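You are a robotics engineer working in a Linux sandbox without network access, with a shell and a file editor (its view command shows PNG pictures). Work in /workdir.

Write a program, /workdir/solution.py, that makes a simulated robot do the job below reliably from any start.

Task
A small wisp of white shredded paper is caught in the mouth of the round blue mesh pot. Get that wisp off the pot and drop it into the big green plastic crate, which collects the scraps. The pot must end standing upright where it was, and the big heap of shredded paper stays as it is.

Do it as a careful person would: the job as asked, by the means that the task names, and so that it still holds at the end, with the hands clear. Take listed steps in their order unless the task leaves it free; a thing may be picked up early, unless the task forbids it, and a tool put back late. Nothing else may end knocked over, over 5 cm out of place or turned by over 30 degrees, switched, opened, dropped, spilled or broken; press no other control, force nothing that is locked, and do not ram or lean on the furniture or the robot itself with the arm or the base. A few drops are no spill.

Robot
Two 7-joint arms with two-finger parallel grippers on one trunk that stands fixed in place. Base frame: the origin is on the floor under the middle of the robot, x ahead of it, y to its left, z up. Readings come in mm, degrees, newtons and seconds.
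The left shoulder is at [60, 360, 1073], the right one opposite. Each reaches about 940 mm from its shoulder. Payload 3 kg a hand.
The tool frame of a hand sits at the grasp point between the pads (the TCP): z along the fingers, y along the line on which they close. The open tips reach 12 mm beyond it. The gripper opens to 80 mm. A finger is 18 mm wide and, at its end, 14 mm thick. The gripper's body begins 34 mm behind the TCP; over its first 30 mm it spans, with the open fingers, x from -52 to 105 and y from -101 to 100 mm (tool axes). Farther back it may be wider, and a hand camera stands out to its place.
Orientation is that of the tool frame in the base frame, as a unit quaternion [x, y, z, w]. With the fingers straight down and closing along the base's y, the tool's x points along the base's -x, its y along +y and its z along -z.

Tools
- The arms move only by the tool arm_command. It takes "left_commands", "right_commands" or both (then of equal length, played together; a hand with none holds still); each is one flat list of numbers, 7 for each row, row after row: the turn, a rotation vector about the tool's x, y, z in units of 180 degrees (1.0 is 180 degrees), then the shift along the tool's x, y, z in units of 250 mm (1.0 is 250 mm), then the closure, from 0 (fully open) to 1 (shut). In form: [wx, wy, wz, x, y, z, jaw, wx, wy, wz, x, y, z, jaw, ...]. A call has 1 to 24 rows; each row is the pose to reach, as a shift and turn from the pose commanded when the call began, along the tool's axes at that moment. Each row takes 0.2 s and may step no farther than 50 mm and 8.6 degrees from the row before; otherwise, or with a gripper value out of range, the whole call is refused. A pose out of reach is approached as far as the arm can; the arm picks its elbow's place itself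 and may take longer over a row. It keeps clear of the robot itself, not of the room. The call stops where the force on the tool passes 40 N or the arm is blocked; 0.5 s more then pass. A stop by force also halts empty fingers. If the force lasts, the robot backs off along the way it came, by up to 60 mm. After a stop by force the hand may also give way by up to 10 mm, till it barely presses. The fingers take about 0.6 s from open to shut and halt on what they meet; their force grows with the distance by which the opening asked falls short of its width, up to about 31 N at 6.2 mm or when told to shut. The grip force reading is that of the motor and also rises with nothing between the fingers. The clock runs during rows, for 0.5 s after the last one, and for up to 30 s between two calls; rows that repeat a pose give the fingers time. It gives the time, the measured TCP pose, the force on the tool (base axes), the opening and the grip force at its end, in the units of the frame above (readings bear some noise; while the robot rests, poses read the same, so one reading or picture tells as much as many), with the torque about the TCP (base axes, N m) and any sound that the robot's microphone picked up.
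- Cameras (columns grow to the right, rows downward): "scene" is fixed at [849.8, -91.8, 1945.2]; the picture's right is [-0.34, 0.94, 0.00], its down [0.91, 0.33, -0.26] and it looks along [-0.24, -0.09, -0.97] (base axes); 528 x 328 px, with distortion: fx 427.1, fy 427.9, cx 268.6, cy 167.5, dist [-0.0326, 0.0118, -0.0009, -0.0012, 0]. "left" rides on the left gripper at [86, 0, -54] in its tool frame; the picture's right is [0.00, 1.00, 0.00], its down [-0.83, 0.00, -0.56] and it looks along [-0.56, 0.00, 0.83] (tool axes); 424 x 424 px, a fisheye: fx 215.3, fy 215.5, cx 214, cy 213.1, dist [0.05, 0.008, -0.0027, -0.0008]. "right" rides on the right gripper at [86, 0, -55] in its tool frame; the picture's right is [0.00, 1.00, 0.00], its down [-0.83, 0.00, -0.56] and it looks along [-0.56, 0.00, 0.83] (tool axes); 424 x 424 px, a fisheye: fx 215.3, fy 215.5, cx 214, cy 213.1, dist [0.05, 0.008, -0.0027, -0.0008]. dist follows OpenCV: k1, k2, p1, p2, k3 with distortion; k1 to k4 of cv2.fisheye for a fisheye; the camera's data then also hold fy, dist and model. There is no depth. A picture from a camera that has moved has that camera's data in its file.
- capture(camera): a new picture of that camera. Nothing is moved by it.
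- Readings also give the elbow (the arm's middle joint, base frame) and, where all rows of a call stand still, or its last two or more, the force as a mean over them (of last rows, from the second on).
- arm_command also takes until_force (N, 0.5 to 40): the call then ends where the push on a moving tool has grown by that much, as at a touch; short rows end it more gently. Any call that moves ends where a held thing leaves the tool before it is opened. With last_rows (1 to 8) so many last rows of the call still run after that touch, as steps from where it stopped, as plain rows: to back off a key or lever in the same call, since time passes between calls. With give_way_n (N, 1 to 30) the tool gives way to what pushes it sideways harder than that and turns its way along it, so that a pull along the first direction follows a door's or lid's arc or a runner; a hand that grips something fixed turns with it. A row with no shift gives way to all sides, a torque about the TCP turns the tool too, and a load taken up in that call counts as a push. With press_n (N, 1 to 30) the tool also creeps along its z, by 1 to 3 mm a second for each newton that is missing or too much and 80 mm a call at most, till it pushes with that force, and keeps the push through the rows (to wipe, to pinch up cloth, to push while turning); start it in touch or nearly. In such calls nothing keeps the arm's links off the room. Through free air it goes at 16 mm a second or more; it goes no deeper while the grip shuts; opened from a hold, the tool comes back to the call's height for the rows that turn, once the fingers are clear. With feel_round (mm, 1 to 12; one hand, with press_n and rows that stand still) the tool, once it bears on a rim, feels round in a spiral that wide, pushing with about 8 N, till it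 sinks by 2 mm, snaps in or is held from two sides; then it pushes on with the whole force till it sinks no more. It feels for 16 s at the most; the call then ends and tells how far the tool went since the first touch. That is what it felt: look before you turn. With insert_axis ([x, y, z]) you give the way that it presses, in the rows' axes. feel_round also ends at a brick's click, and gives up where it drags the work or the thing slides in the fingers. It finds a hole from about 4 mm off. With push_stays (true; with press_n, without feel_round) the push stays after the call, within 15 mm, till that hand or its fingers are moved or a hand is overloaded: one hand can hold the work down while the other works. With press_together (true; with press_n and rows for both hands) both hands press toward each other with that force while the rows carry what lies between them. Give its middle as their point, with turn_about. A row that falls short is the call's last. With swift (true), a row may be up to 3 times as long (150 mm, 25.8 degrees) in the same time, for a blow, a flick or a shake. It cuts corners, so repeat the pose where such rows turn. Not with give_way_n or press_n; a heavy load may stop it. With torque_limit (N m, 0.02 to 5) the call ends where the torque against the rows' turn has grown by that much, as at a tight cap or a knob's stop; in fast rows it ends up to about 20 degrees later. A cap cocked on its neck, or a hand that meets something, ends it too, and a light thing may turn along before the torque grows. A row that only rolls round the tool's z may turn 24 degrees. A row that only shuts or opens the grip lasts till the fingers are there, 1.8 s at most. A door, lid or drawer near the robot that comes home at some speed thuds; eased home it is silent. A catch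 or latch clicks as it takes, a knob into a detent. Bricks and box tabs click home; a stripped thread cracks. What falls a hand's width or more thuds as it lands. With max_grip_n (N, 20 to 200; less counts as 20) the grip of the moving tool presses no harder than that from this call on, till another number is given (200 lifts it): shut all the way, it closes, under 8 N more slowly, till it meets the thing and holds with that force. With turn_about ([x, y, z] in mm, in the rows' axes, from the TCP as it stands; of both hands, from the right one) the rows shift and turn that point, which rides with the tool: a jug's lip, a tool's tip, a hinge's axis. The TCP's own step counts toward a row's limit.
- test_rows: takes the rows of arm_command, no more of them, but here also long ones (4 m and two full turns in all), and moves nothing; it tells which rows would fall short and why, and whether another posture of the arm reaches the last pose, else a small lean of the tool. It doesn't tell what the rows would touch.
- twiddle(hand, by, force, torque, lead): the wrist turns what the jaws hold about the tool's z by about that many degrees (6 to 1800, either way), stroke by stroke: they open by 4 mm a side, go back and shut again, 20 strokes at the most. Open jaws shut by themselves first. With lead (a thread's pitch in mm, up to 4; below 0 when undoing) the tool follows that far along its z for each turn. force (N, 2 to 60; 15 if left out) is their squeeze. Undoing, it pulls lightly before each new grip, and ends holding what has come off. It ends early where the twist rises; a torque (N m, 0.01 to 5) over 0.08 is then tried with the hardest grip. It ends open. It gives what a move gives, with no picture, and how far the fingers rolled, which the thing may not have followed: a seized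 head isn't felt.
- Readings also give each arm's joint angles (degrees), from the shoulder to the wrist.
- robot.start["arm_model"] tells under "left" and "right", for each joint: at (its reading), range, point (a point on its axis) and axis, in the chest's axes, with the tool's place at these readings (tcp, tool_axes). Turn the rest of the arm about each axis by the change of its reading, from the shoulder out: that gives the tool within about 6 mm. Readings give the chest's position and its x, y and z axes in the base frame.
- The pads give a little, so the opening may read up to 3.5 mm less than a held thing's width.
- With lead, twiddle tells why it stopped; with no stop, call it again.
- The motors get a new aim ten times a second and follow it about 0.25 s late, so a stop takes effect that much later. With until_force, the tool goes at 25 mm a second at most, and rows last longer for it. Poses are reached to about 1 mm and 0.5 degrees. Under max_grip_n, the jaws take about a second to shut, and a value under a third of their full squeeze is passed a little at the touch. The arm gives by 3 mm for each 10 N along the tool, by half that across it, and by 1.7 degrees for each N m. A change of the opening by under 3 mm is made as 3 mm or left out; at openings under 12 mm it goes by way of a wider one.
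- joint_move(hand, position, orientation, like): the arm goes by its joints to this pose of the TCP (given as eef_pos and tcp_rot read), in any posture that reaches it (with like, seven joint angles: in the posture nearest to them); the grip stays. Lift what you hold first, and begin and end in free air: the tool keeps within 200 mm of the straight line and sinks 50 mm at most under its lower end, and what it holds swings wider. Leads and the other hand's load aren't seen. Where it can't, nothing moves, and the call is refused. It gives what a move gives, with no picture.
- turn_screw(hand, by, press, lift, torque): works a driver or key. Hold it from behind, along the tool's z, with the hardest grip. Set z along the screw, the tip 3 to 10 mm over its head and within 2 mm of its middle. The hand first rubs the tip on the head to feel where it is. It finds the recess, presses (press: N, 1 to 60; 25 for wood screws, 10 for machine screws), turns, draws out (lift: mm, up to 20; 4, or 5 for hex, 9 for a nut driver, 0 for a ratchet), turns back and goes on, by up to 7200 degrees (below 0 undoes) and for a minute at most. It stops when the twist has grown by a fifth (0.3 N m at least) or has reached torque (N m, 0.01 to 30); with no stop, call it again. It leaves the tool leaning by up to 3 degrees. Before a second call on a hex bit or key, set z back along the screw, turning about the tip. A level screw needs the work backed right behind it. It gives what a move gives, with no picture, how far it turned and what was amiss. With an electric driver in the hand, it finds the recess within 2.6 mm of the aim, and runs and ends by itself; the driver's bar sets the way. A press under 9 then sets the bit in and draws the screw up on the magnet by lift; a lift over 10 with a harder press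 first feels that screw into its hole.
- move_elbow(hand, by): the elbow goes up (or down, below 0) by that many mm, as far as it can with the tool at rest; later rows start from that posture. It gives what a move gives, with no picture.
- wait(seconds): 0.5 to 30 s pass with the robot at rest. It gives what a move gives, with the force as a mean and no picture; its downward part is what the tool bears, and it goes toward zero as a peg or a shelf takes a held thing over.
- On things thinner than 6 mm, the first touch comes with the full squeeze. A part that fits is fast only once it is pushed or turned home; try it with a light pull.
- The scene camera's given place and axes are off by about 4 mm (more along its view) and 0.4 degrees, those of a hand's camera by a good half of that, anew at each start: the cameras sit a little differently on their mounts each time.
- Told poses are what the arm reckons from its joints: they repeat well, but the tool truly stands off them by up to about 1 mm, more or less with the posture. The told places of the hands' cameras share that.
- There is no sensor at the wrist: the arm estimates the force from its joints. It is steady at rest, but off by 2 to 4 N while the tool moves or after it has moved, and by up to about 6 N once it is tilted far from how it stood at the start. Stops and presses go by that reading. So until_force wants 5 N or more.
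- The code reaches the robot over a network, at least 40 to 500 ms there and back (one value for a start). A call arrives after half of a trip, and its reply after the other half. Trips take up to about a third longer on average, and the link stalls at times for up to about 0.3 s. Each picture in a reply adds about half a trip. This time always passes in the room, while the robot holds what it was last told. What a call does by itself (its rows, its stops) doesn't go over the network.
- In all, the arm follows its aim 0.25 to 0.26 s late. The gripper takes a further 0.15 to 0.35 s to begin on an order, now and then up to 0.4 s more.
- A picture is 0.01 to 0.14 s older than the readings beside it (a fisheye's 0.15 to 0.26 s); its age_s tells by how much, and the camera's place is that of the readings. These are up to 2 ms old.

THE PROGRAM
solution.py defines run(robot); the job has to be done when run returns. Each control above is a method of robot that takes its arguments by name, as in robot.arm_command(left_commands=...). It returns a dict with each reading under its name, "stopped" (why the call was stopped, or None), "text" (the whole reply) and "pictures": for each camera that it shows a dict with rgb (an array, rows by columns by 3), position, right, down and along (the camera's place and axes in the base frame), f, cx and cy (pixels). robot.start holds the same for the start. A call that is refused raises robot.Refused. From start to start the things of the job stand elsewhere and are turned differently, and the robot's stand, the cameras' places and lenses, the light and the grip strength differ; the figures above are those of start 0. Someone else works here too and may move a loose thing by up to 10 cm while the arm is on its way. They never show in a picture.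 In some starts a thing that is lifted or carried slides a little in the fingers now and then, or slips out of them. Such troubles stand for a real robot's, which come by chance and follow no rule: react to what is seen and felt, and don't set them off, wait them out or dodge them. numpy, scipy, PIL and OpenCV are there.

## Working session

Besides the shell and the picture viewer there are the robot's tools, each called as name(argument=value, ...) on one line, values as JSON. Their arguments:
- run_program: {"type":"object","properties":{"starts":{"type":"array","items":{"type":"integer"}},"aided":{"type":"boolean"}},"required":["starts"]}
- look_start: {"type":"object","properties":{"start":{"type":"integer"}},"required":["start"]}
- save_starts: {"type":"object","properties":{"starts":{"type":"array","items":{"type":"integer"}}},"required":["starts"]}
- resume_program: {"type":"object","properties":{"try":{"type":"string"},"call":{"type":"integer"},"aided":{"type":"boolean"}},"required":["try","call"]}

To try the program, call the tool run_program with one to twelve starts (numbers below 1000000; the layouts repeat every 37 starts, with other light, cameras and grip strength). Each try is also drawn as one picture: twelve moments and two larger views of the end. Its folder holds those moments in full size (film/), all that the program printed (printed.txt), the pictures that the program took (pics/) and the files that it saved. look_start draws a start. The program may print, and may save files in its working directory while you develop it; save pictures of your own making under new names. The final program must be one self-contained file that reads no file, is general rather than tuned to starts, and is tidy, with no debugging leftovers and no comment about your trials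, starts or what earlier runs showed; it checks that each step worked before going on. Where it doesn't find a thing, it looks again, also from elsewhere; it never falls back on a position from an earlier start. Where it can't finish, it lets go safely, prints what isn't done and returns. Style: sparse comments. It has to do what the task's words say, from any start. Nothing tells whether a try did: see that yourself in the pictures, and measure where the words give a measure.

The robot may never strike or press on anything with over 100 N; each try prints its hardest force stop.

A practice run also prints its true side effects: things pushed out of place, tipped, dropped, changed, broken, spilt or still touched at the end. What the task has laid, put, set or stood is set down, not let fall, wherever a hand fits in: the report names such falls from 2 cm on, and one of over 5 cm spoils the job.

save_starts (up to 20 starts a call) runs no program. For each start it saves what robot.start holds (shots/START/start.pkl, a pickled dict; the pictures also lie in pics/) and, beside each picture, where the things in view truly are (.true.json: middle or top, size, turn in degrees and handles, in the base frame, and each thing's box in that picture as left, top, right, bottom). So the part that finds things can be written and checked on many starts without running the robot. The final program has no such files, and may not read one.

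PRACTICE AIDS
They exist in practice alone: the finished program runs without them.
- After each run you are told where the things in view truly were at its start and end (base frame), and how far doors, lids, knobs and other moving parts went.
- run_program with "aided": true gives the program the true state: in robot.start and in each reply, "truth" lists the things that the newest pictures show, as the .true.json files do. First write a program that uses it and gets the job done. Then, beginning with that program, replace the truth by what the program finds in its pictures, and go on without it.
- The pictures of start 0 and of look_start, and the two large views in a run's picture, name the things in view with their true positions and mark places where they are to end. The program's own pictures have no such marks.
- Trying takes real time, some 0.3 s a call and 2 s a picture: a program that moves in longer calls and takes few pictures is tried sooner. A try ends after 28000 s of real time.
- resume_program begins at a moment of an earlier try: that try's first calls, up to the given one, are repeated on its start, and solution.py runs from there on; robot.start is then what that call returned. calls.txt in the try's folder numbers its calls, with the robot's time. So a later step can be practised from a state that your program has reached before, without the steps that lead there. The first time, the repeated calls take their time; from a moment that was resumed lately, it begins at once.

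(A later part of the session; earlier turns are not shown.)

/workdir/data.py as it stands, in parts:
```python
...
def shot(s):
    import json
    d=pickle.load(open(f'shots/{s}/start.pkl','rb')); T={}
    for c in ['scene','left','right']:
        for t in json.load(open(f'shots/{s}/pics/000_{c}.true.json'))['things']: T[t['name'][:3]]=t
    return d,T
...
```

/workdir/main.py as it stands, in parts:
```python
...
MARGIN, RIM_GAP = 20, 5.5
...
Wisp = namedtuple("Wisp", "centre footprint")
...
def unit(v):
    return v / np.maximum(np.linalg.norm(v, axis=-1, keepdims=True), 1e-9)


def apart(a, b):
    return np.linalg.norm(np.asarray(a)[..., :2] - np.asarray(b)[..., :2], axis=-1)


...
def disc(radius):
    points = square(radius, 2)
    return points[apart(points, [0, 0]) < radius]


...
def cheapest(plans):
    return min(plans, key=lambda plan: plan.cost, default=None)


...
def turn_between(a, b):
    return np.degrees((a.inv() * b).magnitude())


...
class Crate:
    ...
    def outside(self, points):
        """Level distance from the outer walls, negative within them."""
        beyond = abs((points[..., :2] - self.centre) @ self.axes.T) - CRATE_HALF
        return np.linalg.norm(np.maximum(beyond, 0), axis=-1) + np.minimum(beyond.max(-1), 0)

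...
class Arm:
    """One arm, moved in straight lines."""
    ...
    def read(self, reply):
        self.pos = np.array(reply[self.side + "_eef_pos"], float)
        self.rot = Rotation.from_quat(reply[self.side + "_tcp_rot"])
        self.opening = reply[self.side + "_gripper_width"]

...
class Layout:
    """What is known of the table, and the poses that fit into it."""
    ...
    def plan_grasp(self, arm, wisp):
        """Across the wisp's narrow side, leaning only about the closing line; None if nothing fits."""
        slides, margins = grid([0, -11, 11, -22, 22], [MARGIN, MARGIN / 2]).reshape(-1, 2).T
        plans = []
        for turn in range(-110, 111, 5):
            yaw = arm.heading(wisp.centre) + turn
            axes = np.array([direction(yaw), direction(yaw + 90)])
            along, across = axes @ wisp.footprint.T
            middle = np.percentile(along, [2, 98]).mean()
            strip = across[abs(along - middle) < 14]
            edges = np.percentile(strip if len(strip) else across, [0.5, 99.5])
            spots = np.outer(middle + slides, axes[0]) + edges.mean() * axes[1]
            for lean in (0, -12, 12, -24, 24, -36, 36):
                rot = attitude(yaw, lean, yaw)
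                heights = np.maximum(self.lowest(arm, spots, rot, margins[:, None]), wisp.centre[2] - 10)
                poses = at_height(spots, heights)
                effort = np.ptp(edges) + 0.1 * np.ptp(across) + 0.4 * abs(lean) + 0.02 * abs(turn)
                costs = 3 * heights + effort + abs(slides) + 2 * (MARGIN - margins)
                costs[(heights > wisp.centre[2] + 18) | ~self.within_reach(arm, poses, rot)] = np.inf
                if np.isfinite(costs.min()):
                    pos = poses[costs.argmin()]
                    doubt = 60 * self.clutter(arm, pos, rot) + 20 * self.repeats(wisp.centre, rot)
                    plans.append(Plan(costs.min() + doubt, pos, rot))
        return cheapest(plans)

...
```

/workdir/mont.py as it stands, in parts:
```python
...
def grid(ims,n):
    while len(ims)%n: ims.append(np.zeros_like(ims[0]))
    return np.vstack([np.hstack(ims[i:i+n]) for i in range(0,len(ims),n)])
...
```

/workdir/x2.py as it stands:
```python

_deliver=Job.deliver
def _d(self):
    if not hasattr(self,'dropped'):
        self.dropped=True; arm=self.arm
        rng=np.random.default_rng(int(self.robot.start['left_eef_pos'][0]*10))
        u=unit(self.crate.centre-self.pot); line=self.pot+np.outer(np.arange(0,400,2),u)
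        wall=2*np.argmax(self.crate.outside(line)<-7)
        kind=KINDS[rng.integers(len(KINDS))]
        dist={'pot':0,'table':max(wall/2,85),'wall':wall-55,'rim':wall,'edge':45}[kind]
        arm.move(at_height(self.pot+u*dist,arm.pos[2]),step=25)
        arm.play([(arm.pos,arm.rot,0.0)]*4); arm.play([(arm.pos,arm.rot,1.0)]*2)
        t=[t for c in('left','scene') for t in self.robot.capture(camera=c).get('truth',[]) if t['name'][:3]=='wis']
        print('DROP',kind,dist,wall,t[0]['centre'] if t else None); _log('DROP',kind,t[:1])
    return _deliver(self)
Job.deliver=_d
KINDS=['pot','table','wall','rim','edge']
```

```bash
cd /workdir && cat mont.py; for s in 204 205 206 207 210; do ls runs/031_start$s/pics | grep png | tail -n 12 | tr '\n' ' '; echo; done; cat shots/0/pics/*scene.true.json | head -c 1500
```

```text
import pickle,sys,cv2,numpy as np
def load(s): return pickle.load(open(f'shots/{s}/start.pkl','rb'))
def grid(ims,n):
    while len(ims)%n: ims.append(np.zeros_like(ims[0]))
    return np.vstack([np.hstack(ims[i:i+n]) for i in range(0,len(ims),n)])
if __name__=='__main__':
  for c,n in (('scene',3),('left',4),('right',4)):
    for a in range(0,36,12):
        ims=[]
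        for s in range(a,a+12):
            im=load(s)['pictures'][c]['rgb'][...,::-1].copy()
            cv2.putText(im,str(s),(5,20),0,0.7,(0,0,255),2)
            ims.append(im)
        cv2.imwrite(f'v/{c}_{a}.png',grid(ims,n))
126_left.png 127_scene.png 128_left.png 129_right.png 130_scene.png 131_left.png 132_right.png 134_left.png 136_left.png 137_scene.png 138_left.png 139_right.png 
131_right.png 132_scene.png 133_left.png 134_right.png 135_scene.png 136_left.png 137_right.png 139_right.png 141_right.png 142_scene.png 143_left.png 144_right.png 
128_left.png 129_scene.png 130_left.png 131_right.png 132_scene.png 133_left.png 134_right.png 136_left.png 138_left.png 139_scene.png 140_left.png 141_right.png 
130_left.png 131_scene.png 132_left.png 133_right.png 134_scene.png 135_left.png 136_right.png 138_left.png 140_left.png 141_scene.png 142_left.png 143_right.png 
141_left.png 142_scene.png 143_left.png 144_right.png 145_scene.png 146_left.png 147_right.png 149_left.png 151_left.png 152_scene.png 153_left.png 154_right.png 
{"time_s": 0.0, "things": [{"name": "wisp of shredded paper", "centre": [680.0, 160.0, 865.0], "size": [76.0, 67.0, 22.0], "yaw": -90.0, "tilt": 0, "foot_top_z": [854.0, 876.0], "box": [367, 231, 403, 267]}, {"name": "delivery crate", "centre": [760.0, -242.0, 845.0], "size": [400.0, 300.0, 170.0], "yaw": -65.0, "tilt": 0, "foot_top_z": [760.0, 930.0], "handles": [[676.0, -66.0, 915.0], [844.0, -418.0, 915.0]], "box": [133, 154, 309, 295]}, {"name": "pen pot", "centre": [680.0, 160.0, 809.0], "size": [80.0, 80.0, 98.0], "yaw": -90.0, "tilt": 0, "foot_top_z": [760.0, 858.0], "box": [359, 233, 399, 267]}]}
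```

```bash
cd /workdir && python -c "
import cv2,numpy as np
from mont import grid
ims=[]
for s,n in ((204,'134_left'),(205,'139_right'),(206,'136_left'),(207,'138_left'),(210,'149_left'),(204,'136_left')):
    im=cv2.imread(f'runs/031_start{s}/pics/{n}.png'); cv2.putText(im,f'{s} {n}',(5,20),0,0.7,(0,0,255),2); ims.append(im)
cv2.imwrite('v/gap.png',grid(ims,3))"
```

```text
(no output)
```

View /workdir/v/gap.png

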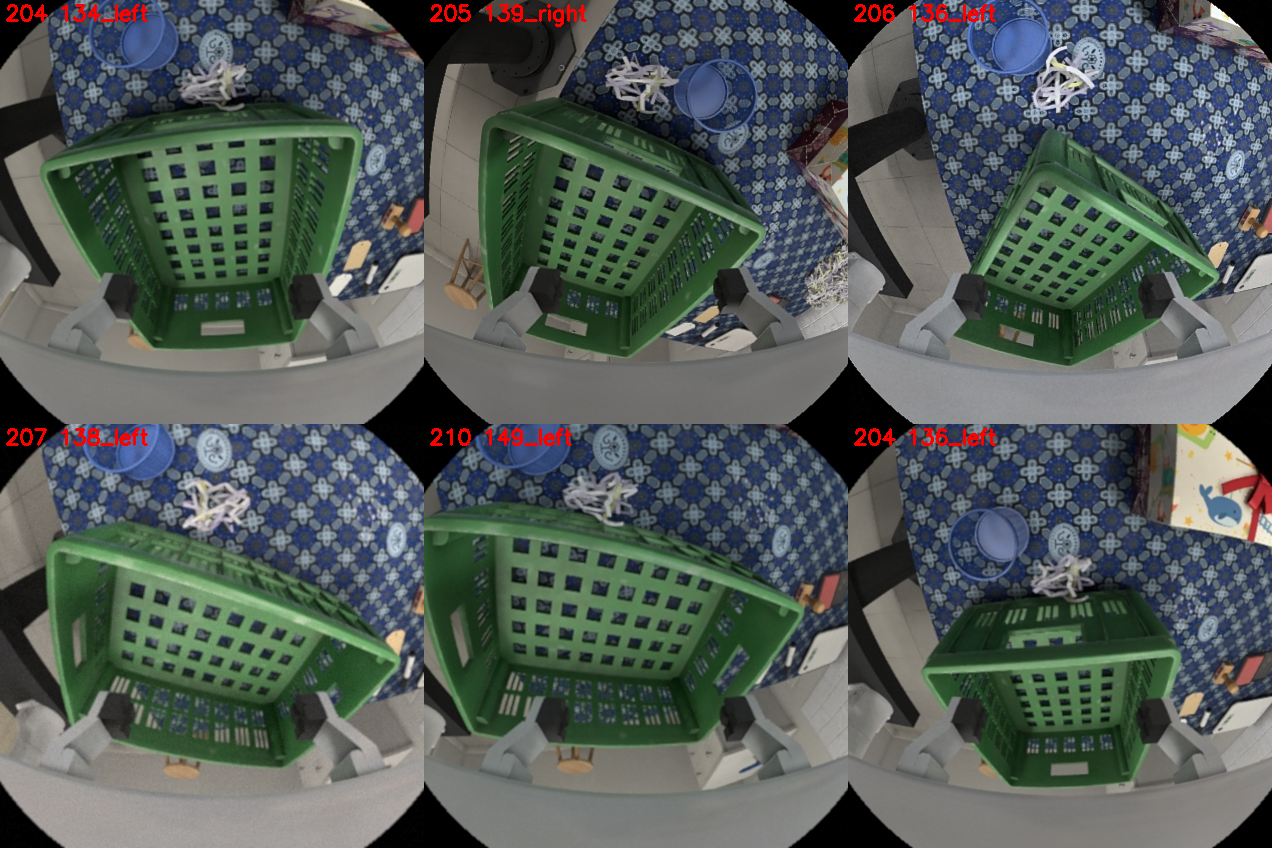

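```bash
cd /workdir && cat > t32.py <<'EOF'
import sys,pickle,numpy as np,importlib,time
from data import shot
S=importlib.import_module(sys.argv[1])
class R: pass
rng=np.random.default_rng(0); res=[]; t0=time.time()
for s in range(37):
    d,T=shot(s); r=R(); r.start=d
    arms=[S.Arm(r,'left'),S.Arm(r,'right')]
    L=S.Layout(); L.table=760.; L.crate=S.Crate(*T['del']['centre'][:2],T['del']['yaw'],760.)
    L.pot=np.array(T['wis']['centre'][:2]) if 'wis' in T else None
    if L.pot is None: continue
    L.clutter=lambda *a:0
    u=S.unit(L.crate.centre-L.pot); n=np.array([-u[1],u[0]]); k=0
    while k<5:
        p=L.pot+u*rng.uniform(-60,200)+n*rng.normal(0,55)
        if L.crate.outside(p)<30 or S.apart(p,L.pot)<72: continue
        k+=1; w=S.Wisp(np.append(p,779.),p+S.disc(35))
        P=S.cheapest([q for a in arms if (q:=L.plan_grasp(a,w))])
        res.append((s,*p,L.crate.outside(p),S.apart(p,L.pot),*( (S.apart(P.pos,p),P.pos[2]) if P else (np.nan,np.nan))))
res=np.array(res); ok=~np.isnan(res[:,-1])
print(len(res),'planned',ok.mean(),'low',np.mean(res[:,-1]<783),'offset pct',np.nanpercentile(res[:,-2],[50,75,90,100]),time.time()-t0)
np.set_printoptions(precision=0,suppress=True,linewidth=200); print(res[~ok][:25])
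EOF
python - <<'EOF'
s=open('main.py').read()
old=s[s.index('        slides, margins = grid('):s.index('        plans = []\n        for turn in range(-110, 111, 5):\n            yaw')]
new='''        slides, offsets, margins = grid([0, -11, 11, -22, 22], [0, -20, 20, -40, 40], [MARGIN, MARGIN / 2]).reshape(-1, 3).T
'''
s=s.replace(old,new)
s=s.replace('np.outer(middle + slides, axes[0]) + edges.mean() * axes[1]','np.c_[middle + slides, edges.mean() + offsets] @ axes')
s=s.replace('effort + abs(slides) + 2','effort + abs(slides) + 3 * abs(offsets) + 2')
open('main_v4.py','w').write(s)
EOF
diff main.py main_v4.py; (python t32.py main > /tmp/a.txt 2>&1 &) ; python t32.py main_v4; sleep 5; cat /tmp/a.txt
```

```text
465c465
<         slides, margins = grid([0, -11, 11, -22, 22], [MARGIN, MARGIN / 2]).reshape(-1, 2).T
---
>         slides, offsets, margins = grid([0, -11, 11, -22, 22], [0, -20, 20, -40, 40], [MARGIN, MARGIN / 2]).reshape(-1, 3).T
474c474
<             spots = np.outer(middle + slides, axes[0]) + edges.mean() * axes[1]
---
>             spots = np.c_[middle + slides, edges.mean() + offsets] @ axes
480c480
<                 costs = 3 * heights + effort + abs(slides) + 2 * (MARGIN - margins)
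---
>                 costs = 3 * heights + effort + abs(slides) + 3 * abs(offsets) + 2 * (MARGIN - margins)
185 planned 0.8540540540540541 low 0.8324324324324325 offset pct [11.         22.         24.89743834 45.65084884] 268.2547130584717
[[  3. 802. 123. 187.  73.  nan  nan]
 [  4. 718. 143.  34.  77.  nan  nan]
 [  4. 625. 157.  61.  77.  nan  nan]
 [  5. 712.  63.  55. 102.  nan  nan]
 [  5. 659.  65.  60.  98.  nan  nan]
 [  8. 709. 143.  59.  73.  nan  nan]
 [  8. 655. 124.  35.  90.  nan  nan]
 [ 14. 767.  84.  35.  84.  nan  nan]
 [ 14. 740.  68.  33.  93.  nan  nan]
 [ 14. 759.  89.  43.  77.  nan  nan]
 [ 14. 814. 124.  48.  91.  nan  nan]
 [ 19. 708.  51.  39.  98.  nan  nan]
 [ 19. 720.  66.  54. 100.  nan  nan]
 [ 19. 722.  43.  30. 114.  nan  nan]
 [ 19. 691.  53.  43.  84.  nan  nan]
 [ 21. 690.  67.  32.  93.  nan  nan]
 [ 22. 736. 103.  36. 121.  nan  nan]
 [ 25. 766. 117.  74.  96.  nan  nan]
 [ 25. 712.  95.  33.  72.  nan  nan]
 [ 27. 652. 128.  38.  87.  nan  nan]
 [ 27. 689. 136.  41.  75.  nan  nan]
 [ 27. 655. 127.  37.  87.  nan  nan]
 [ 28. 666.  63.  36. 103.  nan  nan]
 [ 33. 686. 130.  53.  91.  nan  nan]
 [ 35. 810. 124. 109.  88.  nan  nan]]
185 planned 0.7189189189189189 low 0.6972972972972973 offset pct [2.73443581e-13 2.20000000e+01 2.20000000e+01 2.20000000e+01] 126.78413009643555
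[[  0. 729.  15.  46. 153.  nan  nan]
 [  1. 642. -20.  40. 136.  nan  nan]
 [  1. 701.  -4.  65. 116.  nan  nan]
 [  1. 687.  10.  77. 100.  nan  nan]
 [  1. 694.  -8.  60. 119.  nan  nan]
 [  3. 837. 118. 197. 108.  nan  nan]
 [  3. 802. 123. 187.  73.  nan  nan]
 [  4. 718. 143.  34.  77.  nan  nan]
 [  4. 625. 157.  61.  77.  nan  nan]
 [  5. 712.  63.  55. 102.  nan  nan]
 [  5. 659.  65.  60.  98.  nan  nan]
 [  8. 709. 143.  59.  73.  nan  nan]
 [  8. 655. 124.  35.  90.  nan  nan]
 [  9. 660.  41.  35. 121.  nan  nan]
 [  9. 654.  87.  75.  78.  nan  nan]
 [ 10. 609.  87. 116.  76.  nan  nan]
 [ 13. 700.  94.  91.  73.  nan  nan]
 [ 13. 686.  38.  43. 129.  nan  nan]
 [ 14. 767.  84.  35.  84.  nan  nan]
 [ 14. 740.  68.  33.  93.  nan  nan]
 [ 14. 759.  89.  43.  77.  nan  nan]
 [ 14. 814. 124.  48.  91.  nan  nan]
 [ 17. 746. 122. 161.  76.  nan  nan]
 [ 18. 804.  65.  87. 120.  nan  nan]
 [ 19. 708.  51.  39.  98.  nan  nan]]
```

```bash
cd /workdir && python - <<'EOF'
s=open('main_v4.py').read()
old='''        slides, offsets, margins = grid([0, -11, 11, -22, 22], [0, -20, 20, -40, 40], [MARGIN, MARGIN / 2]).reshape(-1, 3).T
'''
new='''        choices = grid([0, -11, 11, -22, 22], [0, -20, 20, -40, 40], [MARGIN, MARGIN / 2])
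        slides, offsets, margins = choices.reshape(-1, 3).T
'''
assert old in s
open('main_v4.py','w').write(s.replace(old,new))
EOF
cat > t33.py <<'EOF'
import numpy as np,main_v3 as A,main_v4 as B
from data import shot
class R: pass
rng=np.random.default_rng(1); diff=0;n=0
for s in range(37):
    d,T=shot(s); r=R(); r.start=d
    c=np.array(T['wis']['centre'])+rng.normal(0,2,3)+[0,0,3]; fp=A.disc(35)*[0.9,1.1]+c[:2]; out=[]
    for S in (A,B):
        L=S.Layout(); L.table=760.; L.crate=S.Crate(*T['del']['centre'][:2],T['del']['yaw'],760.); L.pot=np.array(T['wis']['centre'][:2]); L.clutter=lambda *a:0
        out.append([L.plan_grasp(S.Arm(r,h),S.Wisp(c,fp)) for h in ('left','right')])
    for h,a,b in zip('LR',*out):
        n+=1
        if (a is None)!=(b is None) or (a and (np.linalg.norm(a.pos-b.pos)>0.01 or A.turn_between(a.rot,b.rot)>0.01)):
            diff+=1; print(s,h,a and (round(a.cost),a.pos.round()),b and (round(b.cost),b.pos.round()))
print(diff,'of',n,'differ')
EOF
python t33.py; awk 'length>120' main_v4.py | wc -l; cp main_v4.py main.py && python dev.py x2.py
```

```text
25 R None (2853, array([656., 190., 877.]))
1 of 74 differ
0
```

run_program(starts=[200,201,202,203,204,205,206,207,208,209,210,211], aided=true)

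```text
start 200: the program ran to its end; ended at 205 s after 119 calls; force stops 0; side effects: none; picture: runs/032_start200/film.png
truly, at the start (base frame, mm): wisp of shredded paper middle [680.0, 160.0, 865.0], turned -90.0 degrees; delivery crate middle [649.0, -306.0, 845.0], turned 79.0 degrees; pen pot middle [680.0, 160.0, 809.0], turned -90.0 degrees
truly, at the end (base frame, mm): wisp of shredded paper middle [668.0, -262.0, 788.0]; delivery crate middle [649.0, -306.0, 845.0], turned 79.0 degrees
truly, parts that move: upper blank right front tab turns from 90 (shut) to 0 (open) degrees: -0 at the start, -0 to -0 on the way, -0 at the end; lower blank right front tab turns from 90 (shut) to 0 (open) degrees: -0 at the start, -0 to -0 on the way, -0 at the end; tape roll turns from 0 (shut) to 360 (open) degrees: -0 at the start, -0 to -0 on the way, -0 at the end; upper blank right wall turns from 90 (shut) to 0 (open) degrees: 0 at the start, 0 to 0 on the way, 0 at the end
DROP edge 45 274 [681.0, 160.0, 809.0]
Setback: the fingers came up empty
Done: the wisp lies in the crate and the pot stands in its place.

start 201: the program ran to its end; ended at 194 s after 125 calls; force stops 0; side effects: none; picture: runs/032_start201/film.png
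truly, at the start (base frame, mm): wisp of shredded paper middle [730.0, 160.0, 865.0], turned -90.0 degrees; delivery crate middle [745.0, -325.0, 845.0], turned 167.0 degrees; pen pot middle [730.0, 160.0, 809.0], turned -90.0 degrees
truly, at the end (base frame, mm): wisp of shredded paper middle [610.0, -342.0, 789.0]; delivery crate middle [745.0, -325.0, 845.0], turned 167.0 degrees
truly, parts that move: upper blank right front tab turns from 90 (shut) to 0 (open) degrees: -0 at the start, -0 to -0 on the way, -0 at the end; lower blank right front tab turns from 90 (shut) to 0 (open) degrees: -0 at the start, -0 to -0 on the way, -0 at the end; tape roll turns from 0 (shut) to 360 (open) degrees: -0 at the start, -0 to -0 on the way, -0 at the end; upper blank right wall turns from 90 (shut) to 0 (open) degrees: 0 at the start, 0 to 0 on the way, 0 at the end
DROP edge 45 344 [732.0, 161.0, 808.0]
Setback: stopped in row 1 (left hand): the held thing left the tool
Done: the wisp lies in the crate and the pot stands in its place.

start 202: the program ran to its end; ended at 183 s after 103 calls; force stops 0; side effects: none; picture: runs/032_start202/film.png
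truly, at the start (base frame, mm): wisp of shredded paper middle [680.0, 160.0, 865.0], turned -90.0 degrees; delivery crate middle [704.0, -277.0, 845.0], turned 131.0 degrees; pen pot middle [680.0, 160.0, 809.0], turned -90.0 degrees
truly, at the end (base frame, mm): wisp of shredded paper middle [677.0, 171.0, 873.0]; delivery crate middle [704.0, -277.0, 845.0], turned 131.0 degrees; pen pot middle [680.0, 160.0, 809.0], turned -90.0 degrees; gift with a red bow middle [960.0, 257.0, 859.0], turned -89.0 degrees; maroon gift middle [961.0, 259.0, 792.0], turned -91.0 degrees
truly, parts that move: upper blank right front tab turns from 90 (shut) to 0 (open) degrees: -0 at the start, -0 to -0 on the way, -0 at the end; lower blank right front tab turns from 90 (shut) to 0 (open) degrees: -0 at the start, -0 to -0 on the way, -0 at the end; tape roll turns from 0 (shut) to 360 (open) degrees: -0 at the start, -0 to -0 on the way, -0 at the end; upper blank right wall turns from 90 (shut) to 0 (open) degrees: 0 at the start, 0 to 0 on the way, 0 at the end
DROP pot 0 204 [677.0, 171.0, 873.0]
Not done: the wisp is neither seen in the crate nor found elsewhere

start 203: the program ran to its end; ended at 173 s after 106 calls; force stops 0; side effects: none; picture: runs/032_start203/film.png
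truly, at the start (base frame, mm): wisp of shredded paper middle [730.0, 160.0, 865.0], turned -90.0 degrees; delivery crate middle [779.0, -201.0, 845.0], turned 21.0 degrees
truly, at the end (base frame, mm): wisp of shredded paper middle [787.0, -216.0, 792.0]; delivery crate middle [779.0, -201.0, 845.0], turned 21.0 degrees
truly, parts that move: upper blank right front tab turns from 90 (shut) to 0 (open) degrees: -0 at the start, -0 to -0 on the way, -0 at the end; lower blank right front tab turns from 90 (shut) to 0 (open) degrees: -0 at the start, -0 to -0 on the way, -0 at the end; upper blank right wall turns from 90 (shut) to 0 (open) degrees: 0 at the start, 0 to 0 on the way, 0 at the end; tape roll turns from 0 (shut) to 360 (open) degrees: -0 at the start, -0 to -0 on the way, -0 at the end
DROP table 111.0 222 [740.0, 42.0, 780.0]
Done: the wisp lies in the crate and the pot stands in its place.

start 204: the program ran to its end; ended at 164 s after 126 calls; force stops 0; side effects: none; picture: runs/032_start204/film.png
truly, at the start (base frame, mm): wisp of shredded paper middle [630.0, 110.0, 865.0], turned -90.0 degrees; delivery crate middle [714.0, -189.0, 845.0], turned 95.0 degrees; pen pot middle [630.0, 110.0, 809.0], turned -90.0 degrees; gift with a red bow middle [910.0, 207.0, 859.0], turned -89.0 degrees
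truly, at the end (base frame, mm): wisp of shredded paper middle [696.0, 39.0, 774.0]; delivery crate middle [714.0, -189.0, 845.0], turned 95.0 degrees; pen pot middle [630.0, 110.0, 809.0], turned -90.0 degrees; gift with a red bow middle [910.0, 207.0, 859.0], turned -89.0 degrees; maroon gift middle [911.0, 209.0, 792.0], turned -90.0 degrees
truly, parts that move: upper blank right front tab turns from 90 (shut) to 0 (open) degrees: -0 at the start, -0 to -0 on the way, -0 at the end; lower blank right front tab turns from 90 (shut) to 0 (open) degrees: -0 at the start, -0 to -0 on the way, -0 at the end; upper blank right wall turns from 90 (shut) to 0 (open) degrees: 0 at the start, 0 to 0 on the way, 0 at the end; upper blank front wall turns from 90 (shut) to 0 (open) degrees: 0 at the start, 0 to 0 on the way, 0 at the end
DROP wall 65 120 [696.0, 39.0, 774.0]
Setback: the wisp slipped out of the fingers
Setback: the hand has no room there
Setback: the hand has no room there
Setback: the hand has no room there
Setback: the hand has no room there
Setback: the hand has no room there
Setback: the hand has no room there
Setback: the hand has no room there
Not done: the wisp has not been seen to reach the crate

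start 205: the program ran to its end; ended at 307 s after 188 calls; force stops 0; side effects: none; picture: runs/032_start205/film.png
truly, at the start (base frame, mm): wisp of shredded paper middle [630.0, 160.0, 865.0], turned -90.0 degrees; delivery crate middle [633.0, -134.0, 845.0], turned 100.0 degrees; pen pot middle [630.0, 160.0, 809.0], turned -90.0 degrees
truly, at the end (base frame, mm): wisp of shredded paper middle [641.0, -121.0, 788.0]; delivery crate middle [633.0, -134.0, 845.0], turned 100.0 degrees
truly, parts that move: upper blank right front tab turns from 90 (shut) to 0 (open) degrees: -0 at the start, -0 to -0 on the way, -0 at the end; lower blank right front tab turns from 90 (shut) to 0 (open) degrees: -0 at the start, -0 to -0 on the way, -0 at the end; tape roll turns from 0 (shut) to 360 (open) degrees: -0 at the start, -0 to -0 on the way, -0 at the end; upper blank right wall turns from 90 (shut) to 0 (open) degrees: 0 at the start, 0 to 0 on the way, 0 at the end; upper blank front wall turns from 90 (shut) to 0 (open) degrees: 0 at the start, 0 to 0 on the way, 0 at the end
DROP rim 100 100 [566.0, 101.0, 779.0]
Setback: the wisp slipped out of the fingers
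Setback: the wisp slipped out of the fingers
Setback: the wisp slipped out of the fingers
Done: the wisp lies in the crate and the pot stands in its place.

start 206: the program ran to its end; ended at 191 s after 99 calls; force stops 0; side effects: none; picture: runs/032_start206/film.png
truly, at the start (base frame, mm): wisp of shredded paper middle [680.0, 160.0, 865.0], turned -90.0 degrees; delivery crate middle [730.0, -203.0, 845.0], turned -123.0 degrees; pen pot middle [680.0, 160.0, 809.0], turned -90.0 degrees
truly, at the end (base frame, mm): wisp of shredded paper middle [748.0, -204.0, 790.0]; delivery crate middle [730.0, -203.0, 845.0], turned -123.0 degrees
truly, parts that move: upper blank right front tab turns from 90 (shut) to 0 (open) degrees: -0 at the start, -0 to -0 on the way, -0 at the end; lower blank right front tab turns from 90 (shut) to 0 (open) degrees: -0 at the start, -0 to -0 on the way, -0 at the end; tape roll turns from 0 (shut) to 360 (open) degrees: -0 at the start, -0 to -0 on the way, -0 at the end; upper blank right wall turns from 90 (shut) to 0 (open) degrees: 0 at the start, 0 to 0 on the way, 0 at the end
DROP edge 45 150 [776.0, 96.0, 774.0]
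Done: the wisp lies in the crate and the pot stands in its place.

start 207: the program ran to its end; ended at 245 s after 151 calls; force stops 0; side effects: none; picture: runs/032_start207/film.png
truly, at the start (base frame, mm): wisp of shredded paper middle [680.0, 210.0, 865.0], turned -90.0 degrees; delivery crate middle [721.0, -101.0, 845.0], turned -29.0 degrees; pen pot middle [680.0, 210.0, 809.0], turned -90.0 degrees
truly, at the end (base frame, mm): wisp of shredded paper middle [668.0, -94.0, 785.0]; delivery crate middle [721.0, -101.0, 845.0], turned -29.0 degrees
truly, parts that move: upper blank right front tab turns from 90 (shut) to 0 (open) degrees: -0 at the start, -0 to -0 on the way, -0 at the end; lower blank right front tab turns from 90 (shut) to 0 (open) degrees: -0 at the start, -0 to -0 on the way, -0 at the end; tape roll turns from 0 (shut) to 360 (open) degrees: -0 at the start, -0 to -0 on the way, -0 at the end; upper blank right wall turns from 90 (shut) to 0 (open) degrees: 0 at the start, 0 to 0 on the way, 0 at the end
DROP table 85 140 [728.0, 184.0, 793.0]
Setback: the wisp slipped out of the fingers
Setback: the fingers came up empty
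Done: the wisp lies in the crate and the pot stands in its place.

start 208: the program ran to its end; ended at 85 s after 61 calls; force stops 0; side effects: none; picture: runs/032_start208/film.png
truly, at the start (base frame, mm): wisp of shredded paper middle [630.0, 210.0, 865.0], turned -90.0 degrees; delivery crate middle [657.0, -208.0, 845.0], turned -157.0 degrees; pen pot middle [630.0, 210.0, 809.0], turned -90.0 degrees
truly, at the end (base frame, mm): wisp of shredded paper middle [597.0, 54.0, 775.0]; delivery crate middle [657.0, -208.0, 845.0], turned -157.0 degrees
truly, parts that move: upper blank right front tab turns from 90 (shut) to 0 (open) degrees: -0 at the start, -0 to -0 on the way, -0 at the end; lower blank right front tab turns from 90 (shut) to 0 (open) degrees: -0 at the start, -0 to -0 on the way, -0 at the end; tape roll turns from 0 (shut) to 360 (open) degrees: -0 at the start, -0 to -0 on the way, -0 at the end; upper blank right wall turns from 90 (shut) to 0 (open) degrees: 0 at the start, 0 to 0 on the way, 0 at the end
DROP rim 278 278 [597.0, 54.0, 775.0]
Setback: the wisp slipped out of the fingers
Done: the wisp lies in the crate and the pot stands in its place.

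start 209: the program ran to its end; ended at 230 s after 107 calls; force stops 0; side effects: none; picture: runs/032_start209/film.png
truly, at the start (base frame, mm): wisp of shredded paper middle [680.0, 160.0, 865.0], turned -90.0 degrees; delivery crate middle [703.0, -193.0, 845.0], turned 22.0 degrees
truly, at the end (base frame, mm): wisp of shredded paper middle [661.0, -261.0, 787.0]; delivery crate middle [703.0, -193.0, 845.0], turned 22.0 degrees
truly, parts that move: upper blank right front tab turns from 90 (shut) to 0 (open) degrees: -0 at the start, -0 to -0 on the way, -0 at the end; lower blank right front tab turns from 90 (shut) to 0 (open) degrees: -0 at the start, -0 to -0 on the way, -0 at the end; tape roll turns from 0 (shut) to 360 (open) degrees: -0 at the start, -0 to -0 on the way, -0 at the end; upper blank right wall turns from 90 (shut) to 0 (open) degrees: 0 at the start, 0 to 0 on the way, 0 at the end
DROP rim 206 206 [628.0, 71.0, 774.0]
Done: the wisp lies in the crate and the pot stands in its place.

start 210: the program ran to its end; ended at 272 s after 136 calls; force stops 0; side effects: none; picture: runs/032_start210/film.png
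truly, at the start (base frame, mm): wisp of shredded paper middle [680.0, 160.0, 865.0], turned -90.0 degrees; delivery crate middle [731.0, -110.0, 845.0], turned -22.0 degrees; pen pot middle [680.0, 160.0, 809.0], turned -90.0 degrees
truly, at the end (base frame, mm): wisp of shredded paper middle [670.0, -126.0, 784.0]; delivery crate middle [731.0, -110.0, 845.0], turned -22.0 degrees
truly, parts that move: upper blank right front tab turns from 90 (shut) to 0 (open) degrees: -0 at the start, -0 to -0 on the way, -0 at the end; lower blank right front tab turns from 90 (shut) to 0 (open) degrees: -0 at the start, -0 to -0 on the way, -0 at the end; tape roll turns from 0 (shut) to 360 (open) degrees: -0 at the start, -0 to -0 on the way, -0 at the end; upper blank right wall turns from 90 (shut) to 0 (open) degrees: 0 at the start, 0 to 0 on the way, 0 at the end; lower blank right wall turns from 90 (shut) to 0 (open) degrees: 0 at the start, 0 to 0 on the way, 0 at the end
DROP edge 45 106 [786.0, 157.0, 774.0]
Setback: the wisp slipped out of the fingers
Setback: stopped in row 19 (left hand): the force on the tool changed by as much as was asked
Setback: stopped in row 18 (left hand): the force on the tool changed by as much as was asked
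Done: the wisp lies in the crate and the pot stands in its place.

start 211: the program ran to its end; ended at 179 s after 101 calls; force stops 0; side effects: none; picture: runs/032_start211/film.png
truly, at the start (base frame, mm): wisp of shredded paper middle [680.0, 160.0, 865.0], turned -90.0 degrees; delivery crate middle [685.0, -271.0, 845.0], turned -126.0 degrees; pen pot middle [680.0, 160.0, 809.0], turned -90.0 degrees
truly, at the end (base frame, mm): wisp of shredded paper middle [738.0, -266.0, 784.0]; delivery crate middle [685.0, -271.0, 845.0], turned -126.0 degrees
truly, parts that move: upper blank right front tab turns from 90 (shut) to 0 (open) degrees: -0 at the start, -0 to -0 on the way, -0 at the end; lower blank right front tab turns from 90 (shut) to 0 (open) degrees: -0 at the start, -0 to -0 on the way, -0 at the end; tape roll turns from 0 (shut) to 360 (open) degrees: -0 at the start, -0 to -0 on the way, -0 at the end; upper blank right wall turns from 90 (shut) to 0 (open) degrees: 0 at the start, 0 to 0 on the way, 0 at the end
DROP edge 45 202 [733.0, 101.0, 781.0]
Done: the wisp lies in the crate and the pot stands in its place.
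```

```bash
cd /workdir && cp main_v3.py solution.py && md5sum solution.py
```

```text
7138479efe4832b8864f13ff276b7a96  solution.py
```

```bash
cd /workdir && echo == 208; sed -n '/DROP/,$p' runs/032_start208/log.txt | cut -c1-220; echo == 202; sed -n '/DROP/,$p' runs/032_start202/log.txt | grep -v sight_pot | cut -c1-200 | head -70
```

```text
== 208
DROP rim [{'name': 'wisp of shredded paper', 'centre': [597.0, 54.0, 775.0], 'corners': [[628.0, 15.0, 780.0], [620.0, 96.0, 774.0], [571.0, 97.0, 783.0], [570.0, 13.0, 766.0]], 'top_z': 799.0}]
      sight_pot 0.10 [512.9 242.8]
   track_pot [view,view,view] -> False pot [627.9 213.8] 0.2s
   look_round -> True crate [ 656.6 -208.2] 22.7 table 760.3 pot [627.9 213.8] 0.6s
   plan_drop left -> Plan(696,[ 615.1 -225.6  816.7],[-104.1   -7.2   -6.9])  0.6s
   plan_drop left -> Plan(696,[ 615.1 -225.6  816.7],[-104.1   -7.2   -6.9])  0.6s
72.7 left [ 614.7 -225.6 1036.2] [-104.2   -7.3   -7.1] F [-1.1, 0.3, -0.3] w 0.0 
   track_pot [view,view,view] -> False pot [627.9 213.8] 0.0s
   look_round -> True crate [ 655.8 -207. ] 23.1 table 760.3 pot [627.9 213.8] 0.6s
   holding -> False  0.0s
   holding -> False  0.0s
76.8 left [ 614.8 -225.4 1035.9] [-104.2   -7.3   -7.1] F [-1.0, 0.1, -1.0] w 80.1 
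   track_pot [view,view,view] -> False pot [627.9 213.8] 0.0s
   look_round -> True crate [ 655.4 -207.1] 22.9 table 760.3 pot [627.9 213.8] 0.6s
   nearby_wisps 108 20 -> [[ 526.2 -224.9  868.3],[ 511.5 -251.6  780.3],[592.7  50.8 780.3]]  0.1s
81.2 left [ 626.4  227.1 1036.6] [-86.2   0.2  -0.1] F [-1.4, 0.4, -1.7] w 80.1 
      sight_pot 1.77 [629.9 212.8]
   track_pot [view] 1.35 -> True pot [629.9 212.8] 0.2s
85.0 left [ 399.4  520.  1222.8] [-0.1 -0.3  0.1] F [-1.4, 0.5, -0.6] w 80.1 
   check_pot -> None  0.2s
== 202
DROP pot [{'name': 'wisp of shredded paper', 'centre': [677.0, 171.0, 873.0], 'corners': [[719.0, 198.0, 869.0], [663.0, 219.0, 880.0], [641.0, 140.0, 869.0], [699.0, 131.0, 868.0]], 'top_z': 888.0}]
   track_pot [view,view,view] -> False pot [677.3 158.4] 0.2s
   look_round -> True crate [ 703.1 -280.3] 130.4 table 760.2 pot [677.3 158.4] 0.6s
   plan_drop left -> Plan(773,[ 683.6 -257.5  869.9],[-94.  -20.8 -22.2])  0.6s
   plan_drop left -> Plan(773,[ 683.6 -257.5  869.9],[-94.  -20.8 -22.2])  0.6s
72.2 left [ 683.1 -257.4 1033.8] [-94.  -20.7 -22. ] F [0.8, 0.3, 0.0] w 0.0 
   track_pot [view,view,view] -> False pot [677.3 158.4] 0.1s
   look_round -> True crate [ 702.9 -277.2] 130.0 table 760.2 pot [677.3 158.4] 0.6s
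   holding -> True  0.0s
78.4 left [ 682.9 -257.7  925. ] [-94.1 -20.7 -22.1] F [1.8, -0.8, 0.9] w 0.0 
81.4 left [ 684.4 -257.2  869.9] [-94.  -20.7 -22. ] F [-0.1, 0.2, 1.3] w 0.0 
84.0 left [ 684.4 -257.2  870. ] [-94.  -20.7 -22. ] F [-0.1, 0.1, 1.4] w 80.0 
86.5 left [ 684.3 -257.  1034.6] [-94.  -20.7 -22. ] F [1.1, 0.8, -0.6] w 80.0 
   holding -> False  0.0s
   track_pot [view,view,view] -> False pot [677.3 158.4] 0.1s
   look_round -> True crate [ 702.7 -277.3] 130.2 table 760.2 pot [677.3 158.4] 0.5s
   nearby_wisps 108 20 -> [[675.5 164.2 876.8]]  0.1s
   plan_grasp left Wisp([677.3 158.4 868.2]) -> Plan(2701,[677.3 158.4 875.7],[ 1.9  0.  -0. ])  1.3s
   plan_drop left -> Plan(750,[ 683.4 -254.4  869.9],[-93.9 -20.8 -22.1])  0.6s
   plan_grasp right Wisp([677.3 158.4 868.2]) -> Plan(2710,[677.3 158.4 877.3],[  0. -12.   0.])  1.0s
   plan_drop right -> Plan(695,[ 693.  -265.9  810.2],[ 7.3  0.  -0. ])  0.6s
94.0 left [ 682.2   72.9 1035.6] [-86.5  -0.2  -0.1] F [0.6, -1.5, -0.2] w 80.0 
   track_pot [view] 0.7 -> False pot [677.3 158.4] 0.2s
   look_into_pot -> None  0.2s
98.5 left [ 400.9  519.8 1224.8] [-0.2  0.1  0.3] F [0.3, -0.5, -0.2] w 80.0 
   track_pot [view,view,view] -> False pot [677.3 158.4] 0.0s
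   look_round -> True crate [ 705.2 -279.6] 130.5 table 760.2 pot [677.3 158.4] 0.4s
   nearby_wisps 108 20 -> [[675.  165.7 873.1]]  0.1s
   plan_grasp left Wisp([677.3 158.4 868.2]) -> Plan(2701,[677.3 158.4 875.7],[ 1.9  0.  -0. ])  1.2s
   plan_drop left -> Plan(813,[ 675.1 -265.9  877.3],[-18.9 -20.8 -22.1])  0.6s
   plan_grasp right Wisp([677.3 158.4 868.2]) -> Plan(2710,[677.3 158.4 877.3],[  0. -12.   0.])  1.0s
   plan_drop right -> Plan(695,[ 695.5 -268.2  810.2],[ 7.1  0.  -0. ])  0.6s
106.8 left [ 684.    71.6 1036.2] [-86.3   0.1  -0.2] F [0.0, -0.1, -0.2] w 80.0 
   track_pot [view] 0.7 -> False pot [677.3 158.4] 0.1s
   look_into_pot -> None  0.2s
110.5 left [ 518.8  200.4 1173.2] [-0.2 -0.1 -0.1] F [0.6, -1.0, 1.1] w 80.0 
   track_pot [view,view,view] -> False pot [677.3 158.4] 0.0s
   look_round -> True crate [ 706.1 -279.1] 130.9 table 760.2 pot [677.3 158.4] 0.5s
   nearby_wisps 108 20 -> [[675.1 166.6 873.9]]  0.0s
   plan_grasp left Wisp([677.3 158.4 868.2]) -> Plan(2701,[677.3 158.4 875.7],[ 1.9  0.  -0. ])  1.3s
   plan_drop left -> Plan(816,[ 696.3 -267.8  903.2],[ -7.2 -27.2 -30.5])  0.6s
   plan_grasp right Wisp([677.3 158.4 868.2]) -> Plan(2710,[677.3 158.4 877.3],[  0. -12.   0.])  1.1s
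   plan_drop right -> Plan(695,[ 696.3 -267.8  810.2],[ 7.1  0.  -0. ])  0.6s
118.4 left [ 684.3   73.2 1034.6] [-86.    0.2   0.1] F [0.3, -0.3, 0.9] w 80.0 
   track_pot [view] 0.7 -> False pot [677.3 158.4] 0.2s
   look_into_pot -> None  0.2s
122.8 left [ 398.3  520.4 1222.9] [ 0.  -0.3 -0. ] F [0.5, -1.2, 0.6] w 80.0 
125.7 right [ 520.2 -199.5 1172.4] [ 0.   0.2 -0.3] F [0.0, -2.5, -0.4] w 80.0 
   track_pot [view,view,view] -> False pot [677.3 158.4] 0.0s
   look_round -> True crate [ 702.5 -279.4] 130.2 table 760.2 pot [677.3 158.4] 0.4s
   nearby_wisps 108 20 -> [[673.3 166.6 872.5]]  0.0s
   plan_grasp left Wisp([677.3 158.4 868.2]) -> Plan(2701,[677.3 158.4 875.7],[ 1.9  0.  -0. ])  1.3s
   plan_drop left -> Plan(793,[ 683.2 -256.5  869.9],[-19.  -20.8 -22.2])  0.6s
   plan_grasp right Wisp([677.3 158.4 868.2]) -> Plan(2710,[677.3 158.4 877.3],[  0. -12.   0.])  1.0s
   plan_drop right -> Plan(684,[ 673.5 -245.   810.2],[ 7.1  0.  -0. ])  0.6s
132.7 right [ 399.6 -520.8 1220.5] [ 0.1 -0.3  0.1] F [0.6, -0.7, -1.7] w 80.0 
137.1 left [ 682.1   72.6 1033.7] [-86.6   0.2   0.3] F [0.3, -1.6, 1.3] w 80.0 
   track_pot [view] 0.7 -> False pot [677.3 158.4] 0.1s
   look_into_pot -> None  0.2s
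140.8 left [ 679.8   50.7 1173.1] [ 0.1  0.1 -0.3] F [0.4, -0.6, -0.1] w 80.0 
   track_pot [view,view,view] -> False pot [677.3 158.4] 0.0s
   look_round -> True crate [ 705.5 -277.3] 130.9 table 760.2 pot [677.3 158.4] 0.4s
   nearby_wisps 108 20 -> [[675.6 167.2 876.6]]  0.1s
   plan_grasp left Wisp([677.3 158.4 868.2]) -> Plan(2701,[677.3 158.4 875.7],[ 1.9  0.  -0. ])  1.3s
   plan_drop left -> Plan(767,[ 685.8 -254.7  869.9],[-18.7 -20.8 -22.1])  0.6s
   plan_grasp right Wisp([677.3 158.4 868.2]) -> Plan(2710,[677.3 158.4 877.3],[  0. -12.   0.])  1.0s
   plan_drop right -> Plan(695,[ 695.6 -266.   810.2],[ 7.3  0.  -0. ])  0.5s
148.4 left [ 683.9   72.6 1034.8] [-86.7  -0.1   0.1] F [0.6, -0.4, 1.8] w 80.0 
   track_pot [view] 0.7 -> False pot [677.3 158.4] 0.1s
   look_into_pot -> None  0.2s
```

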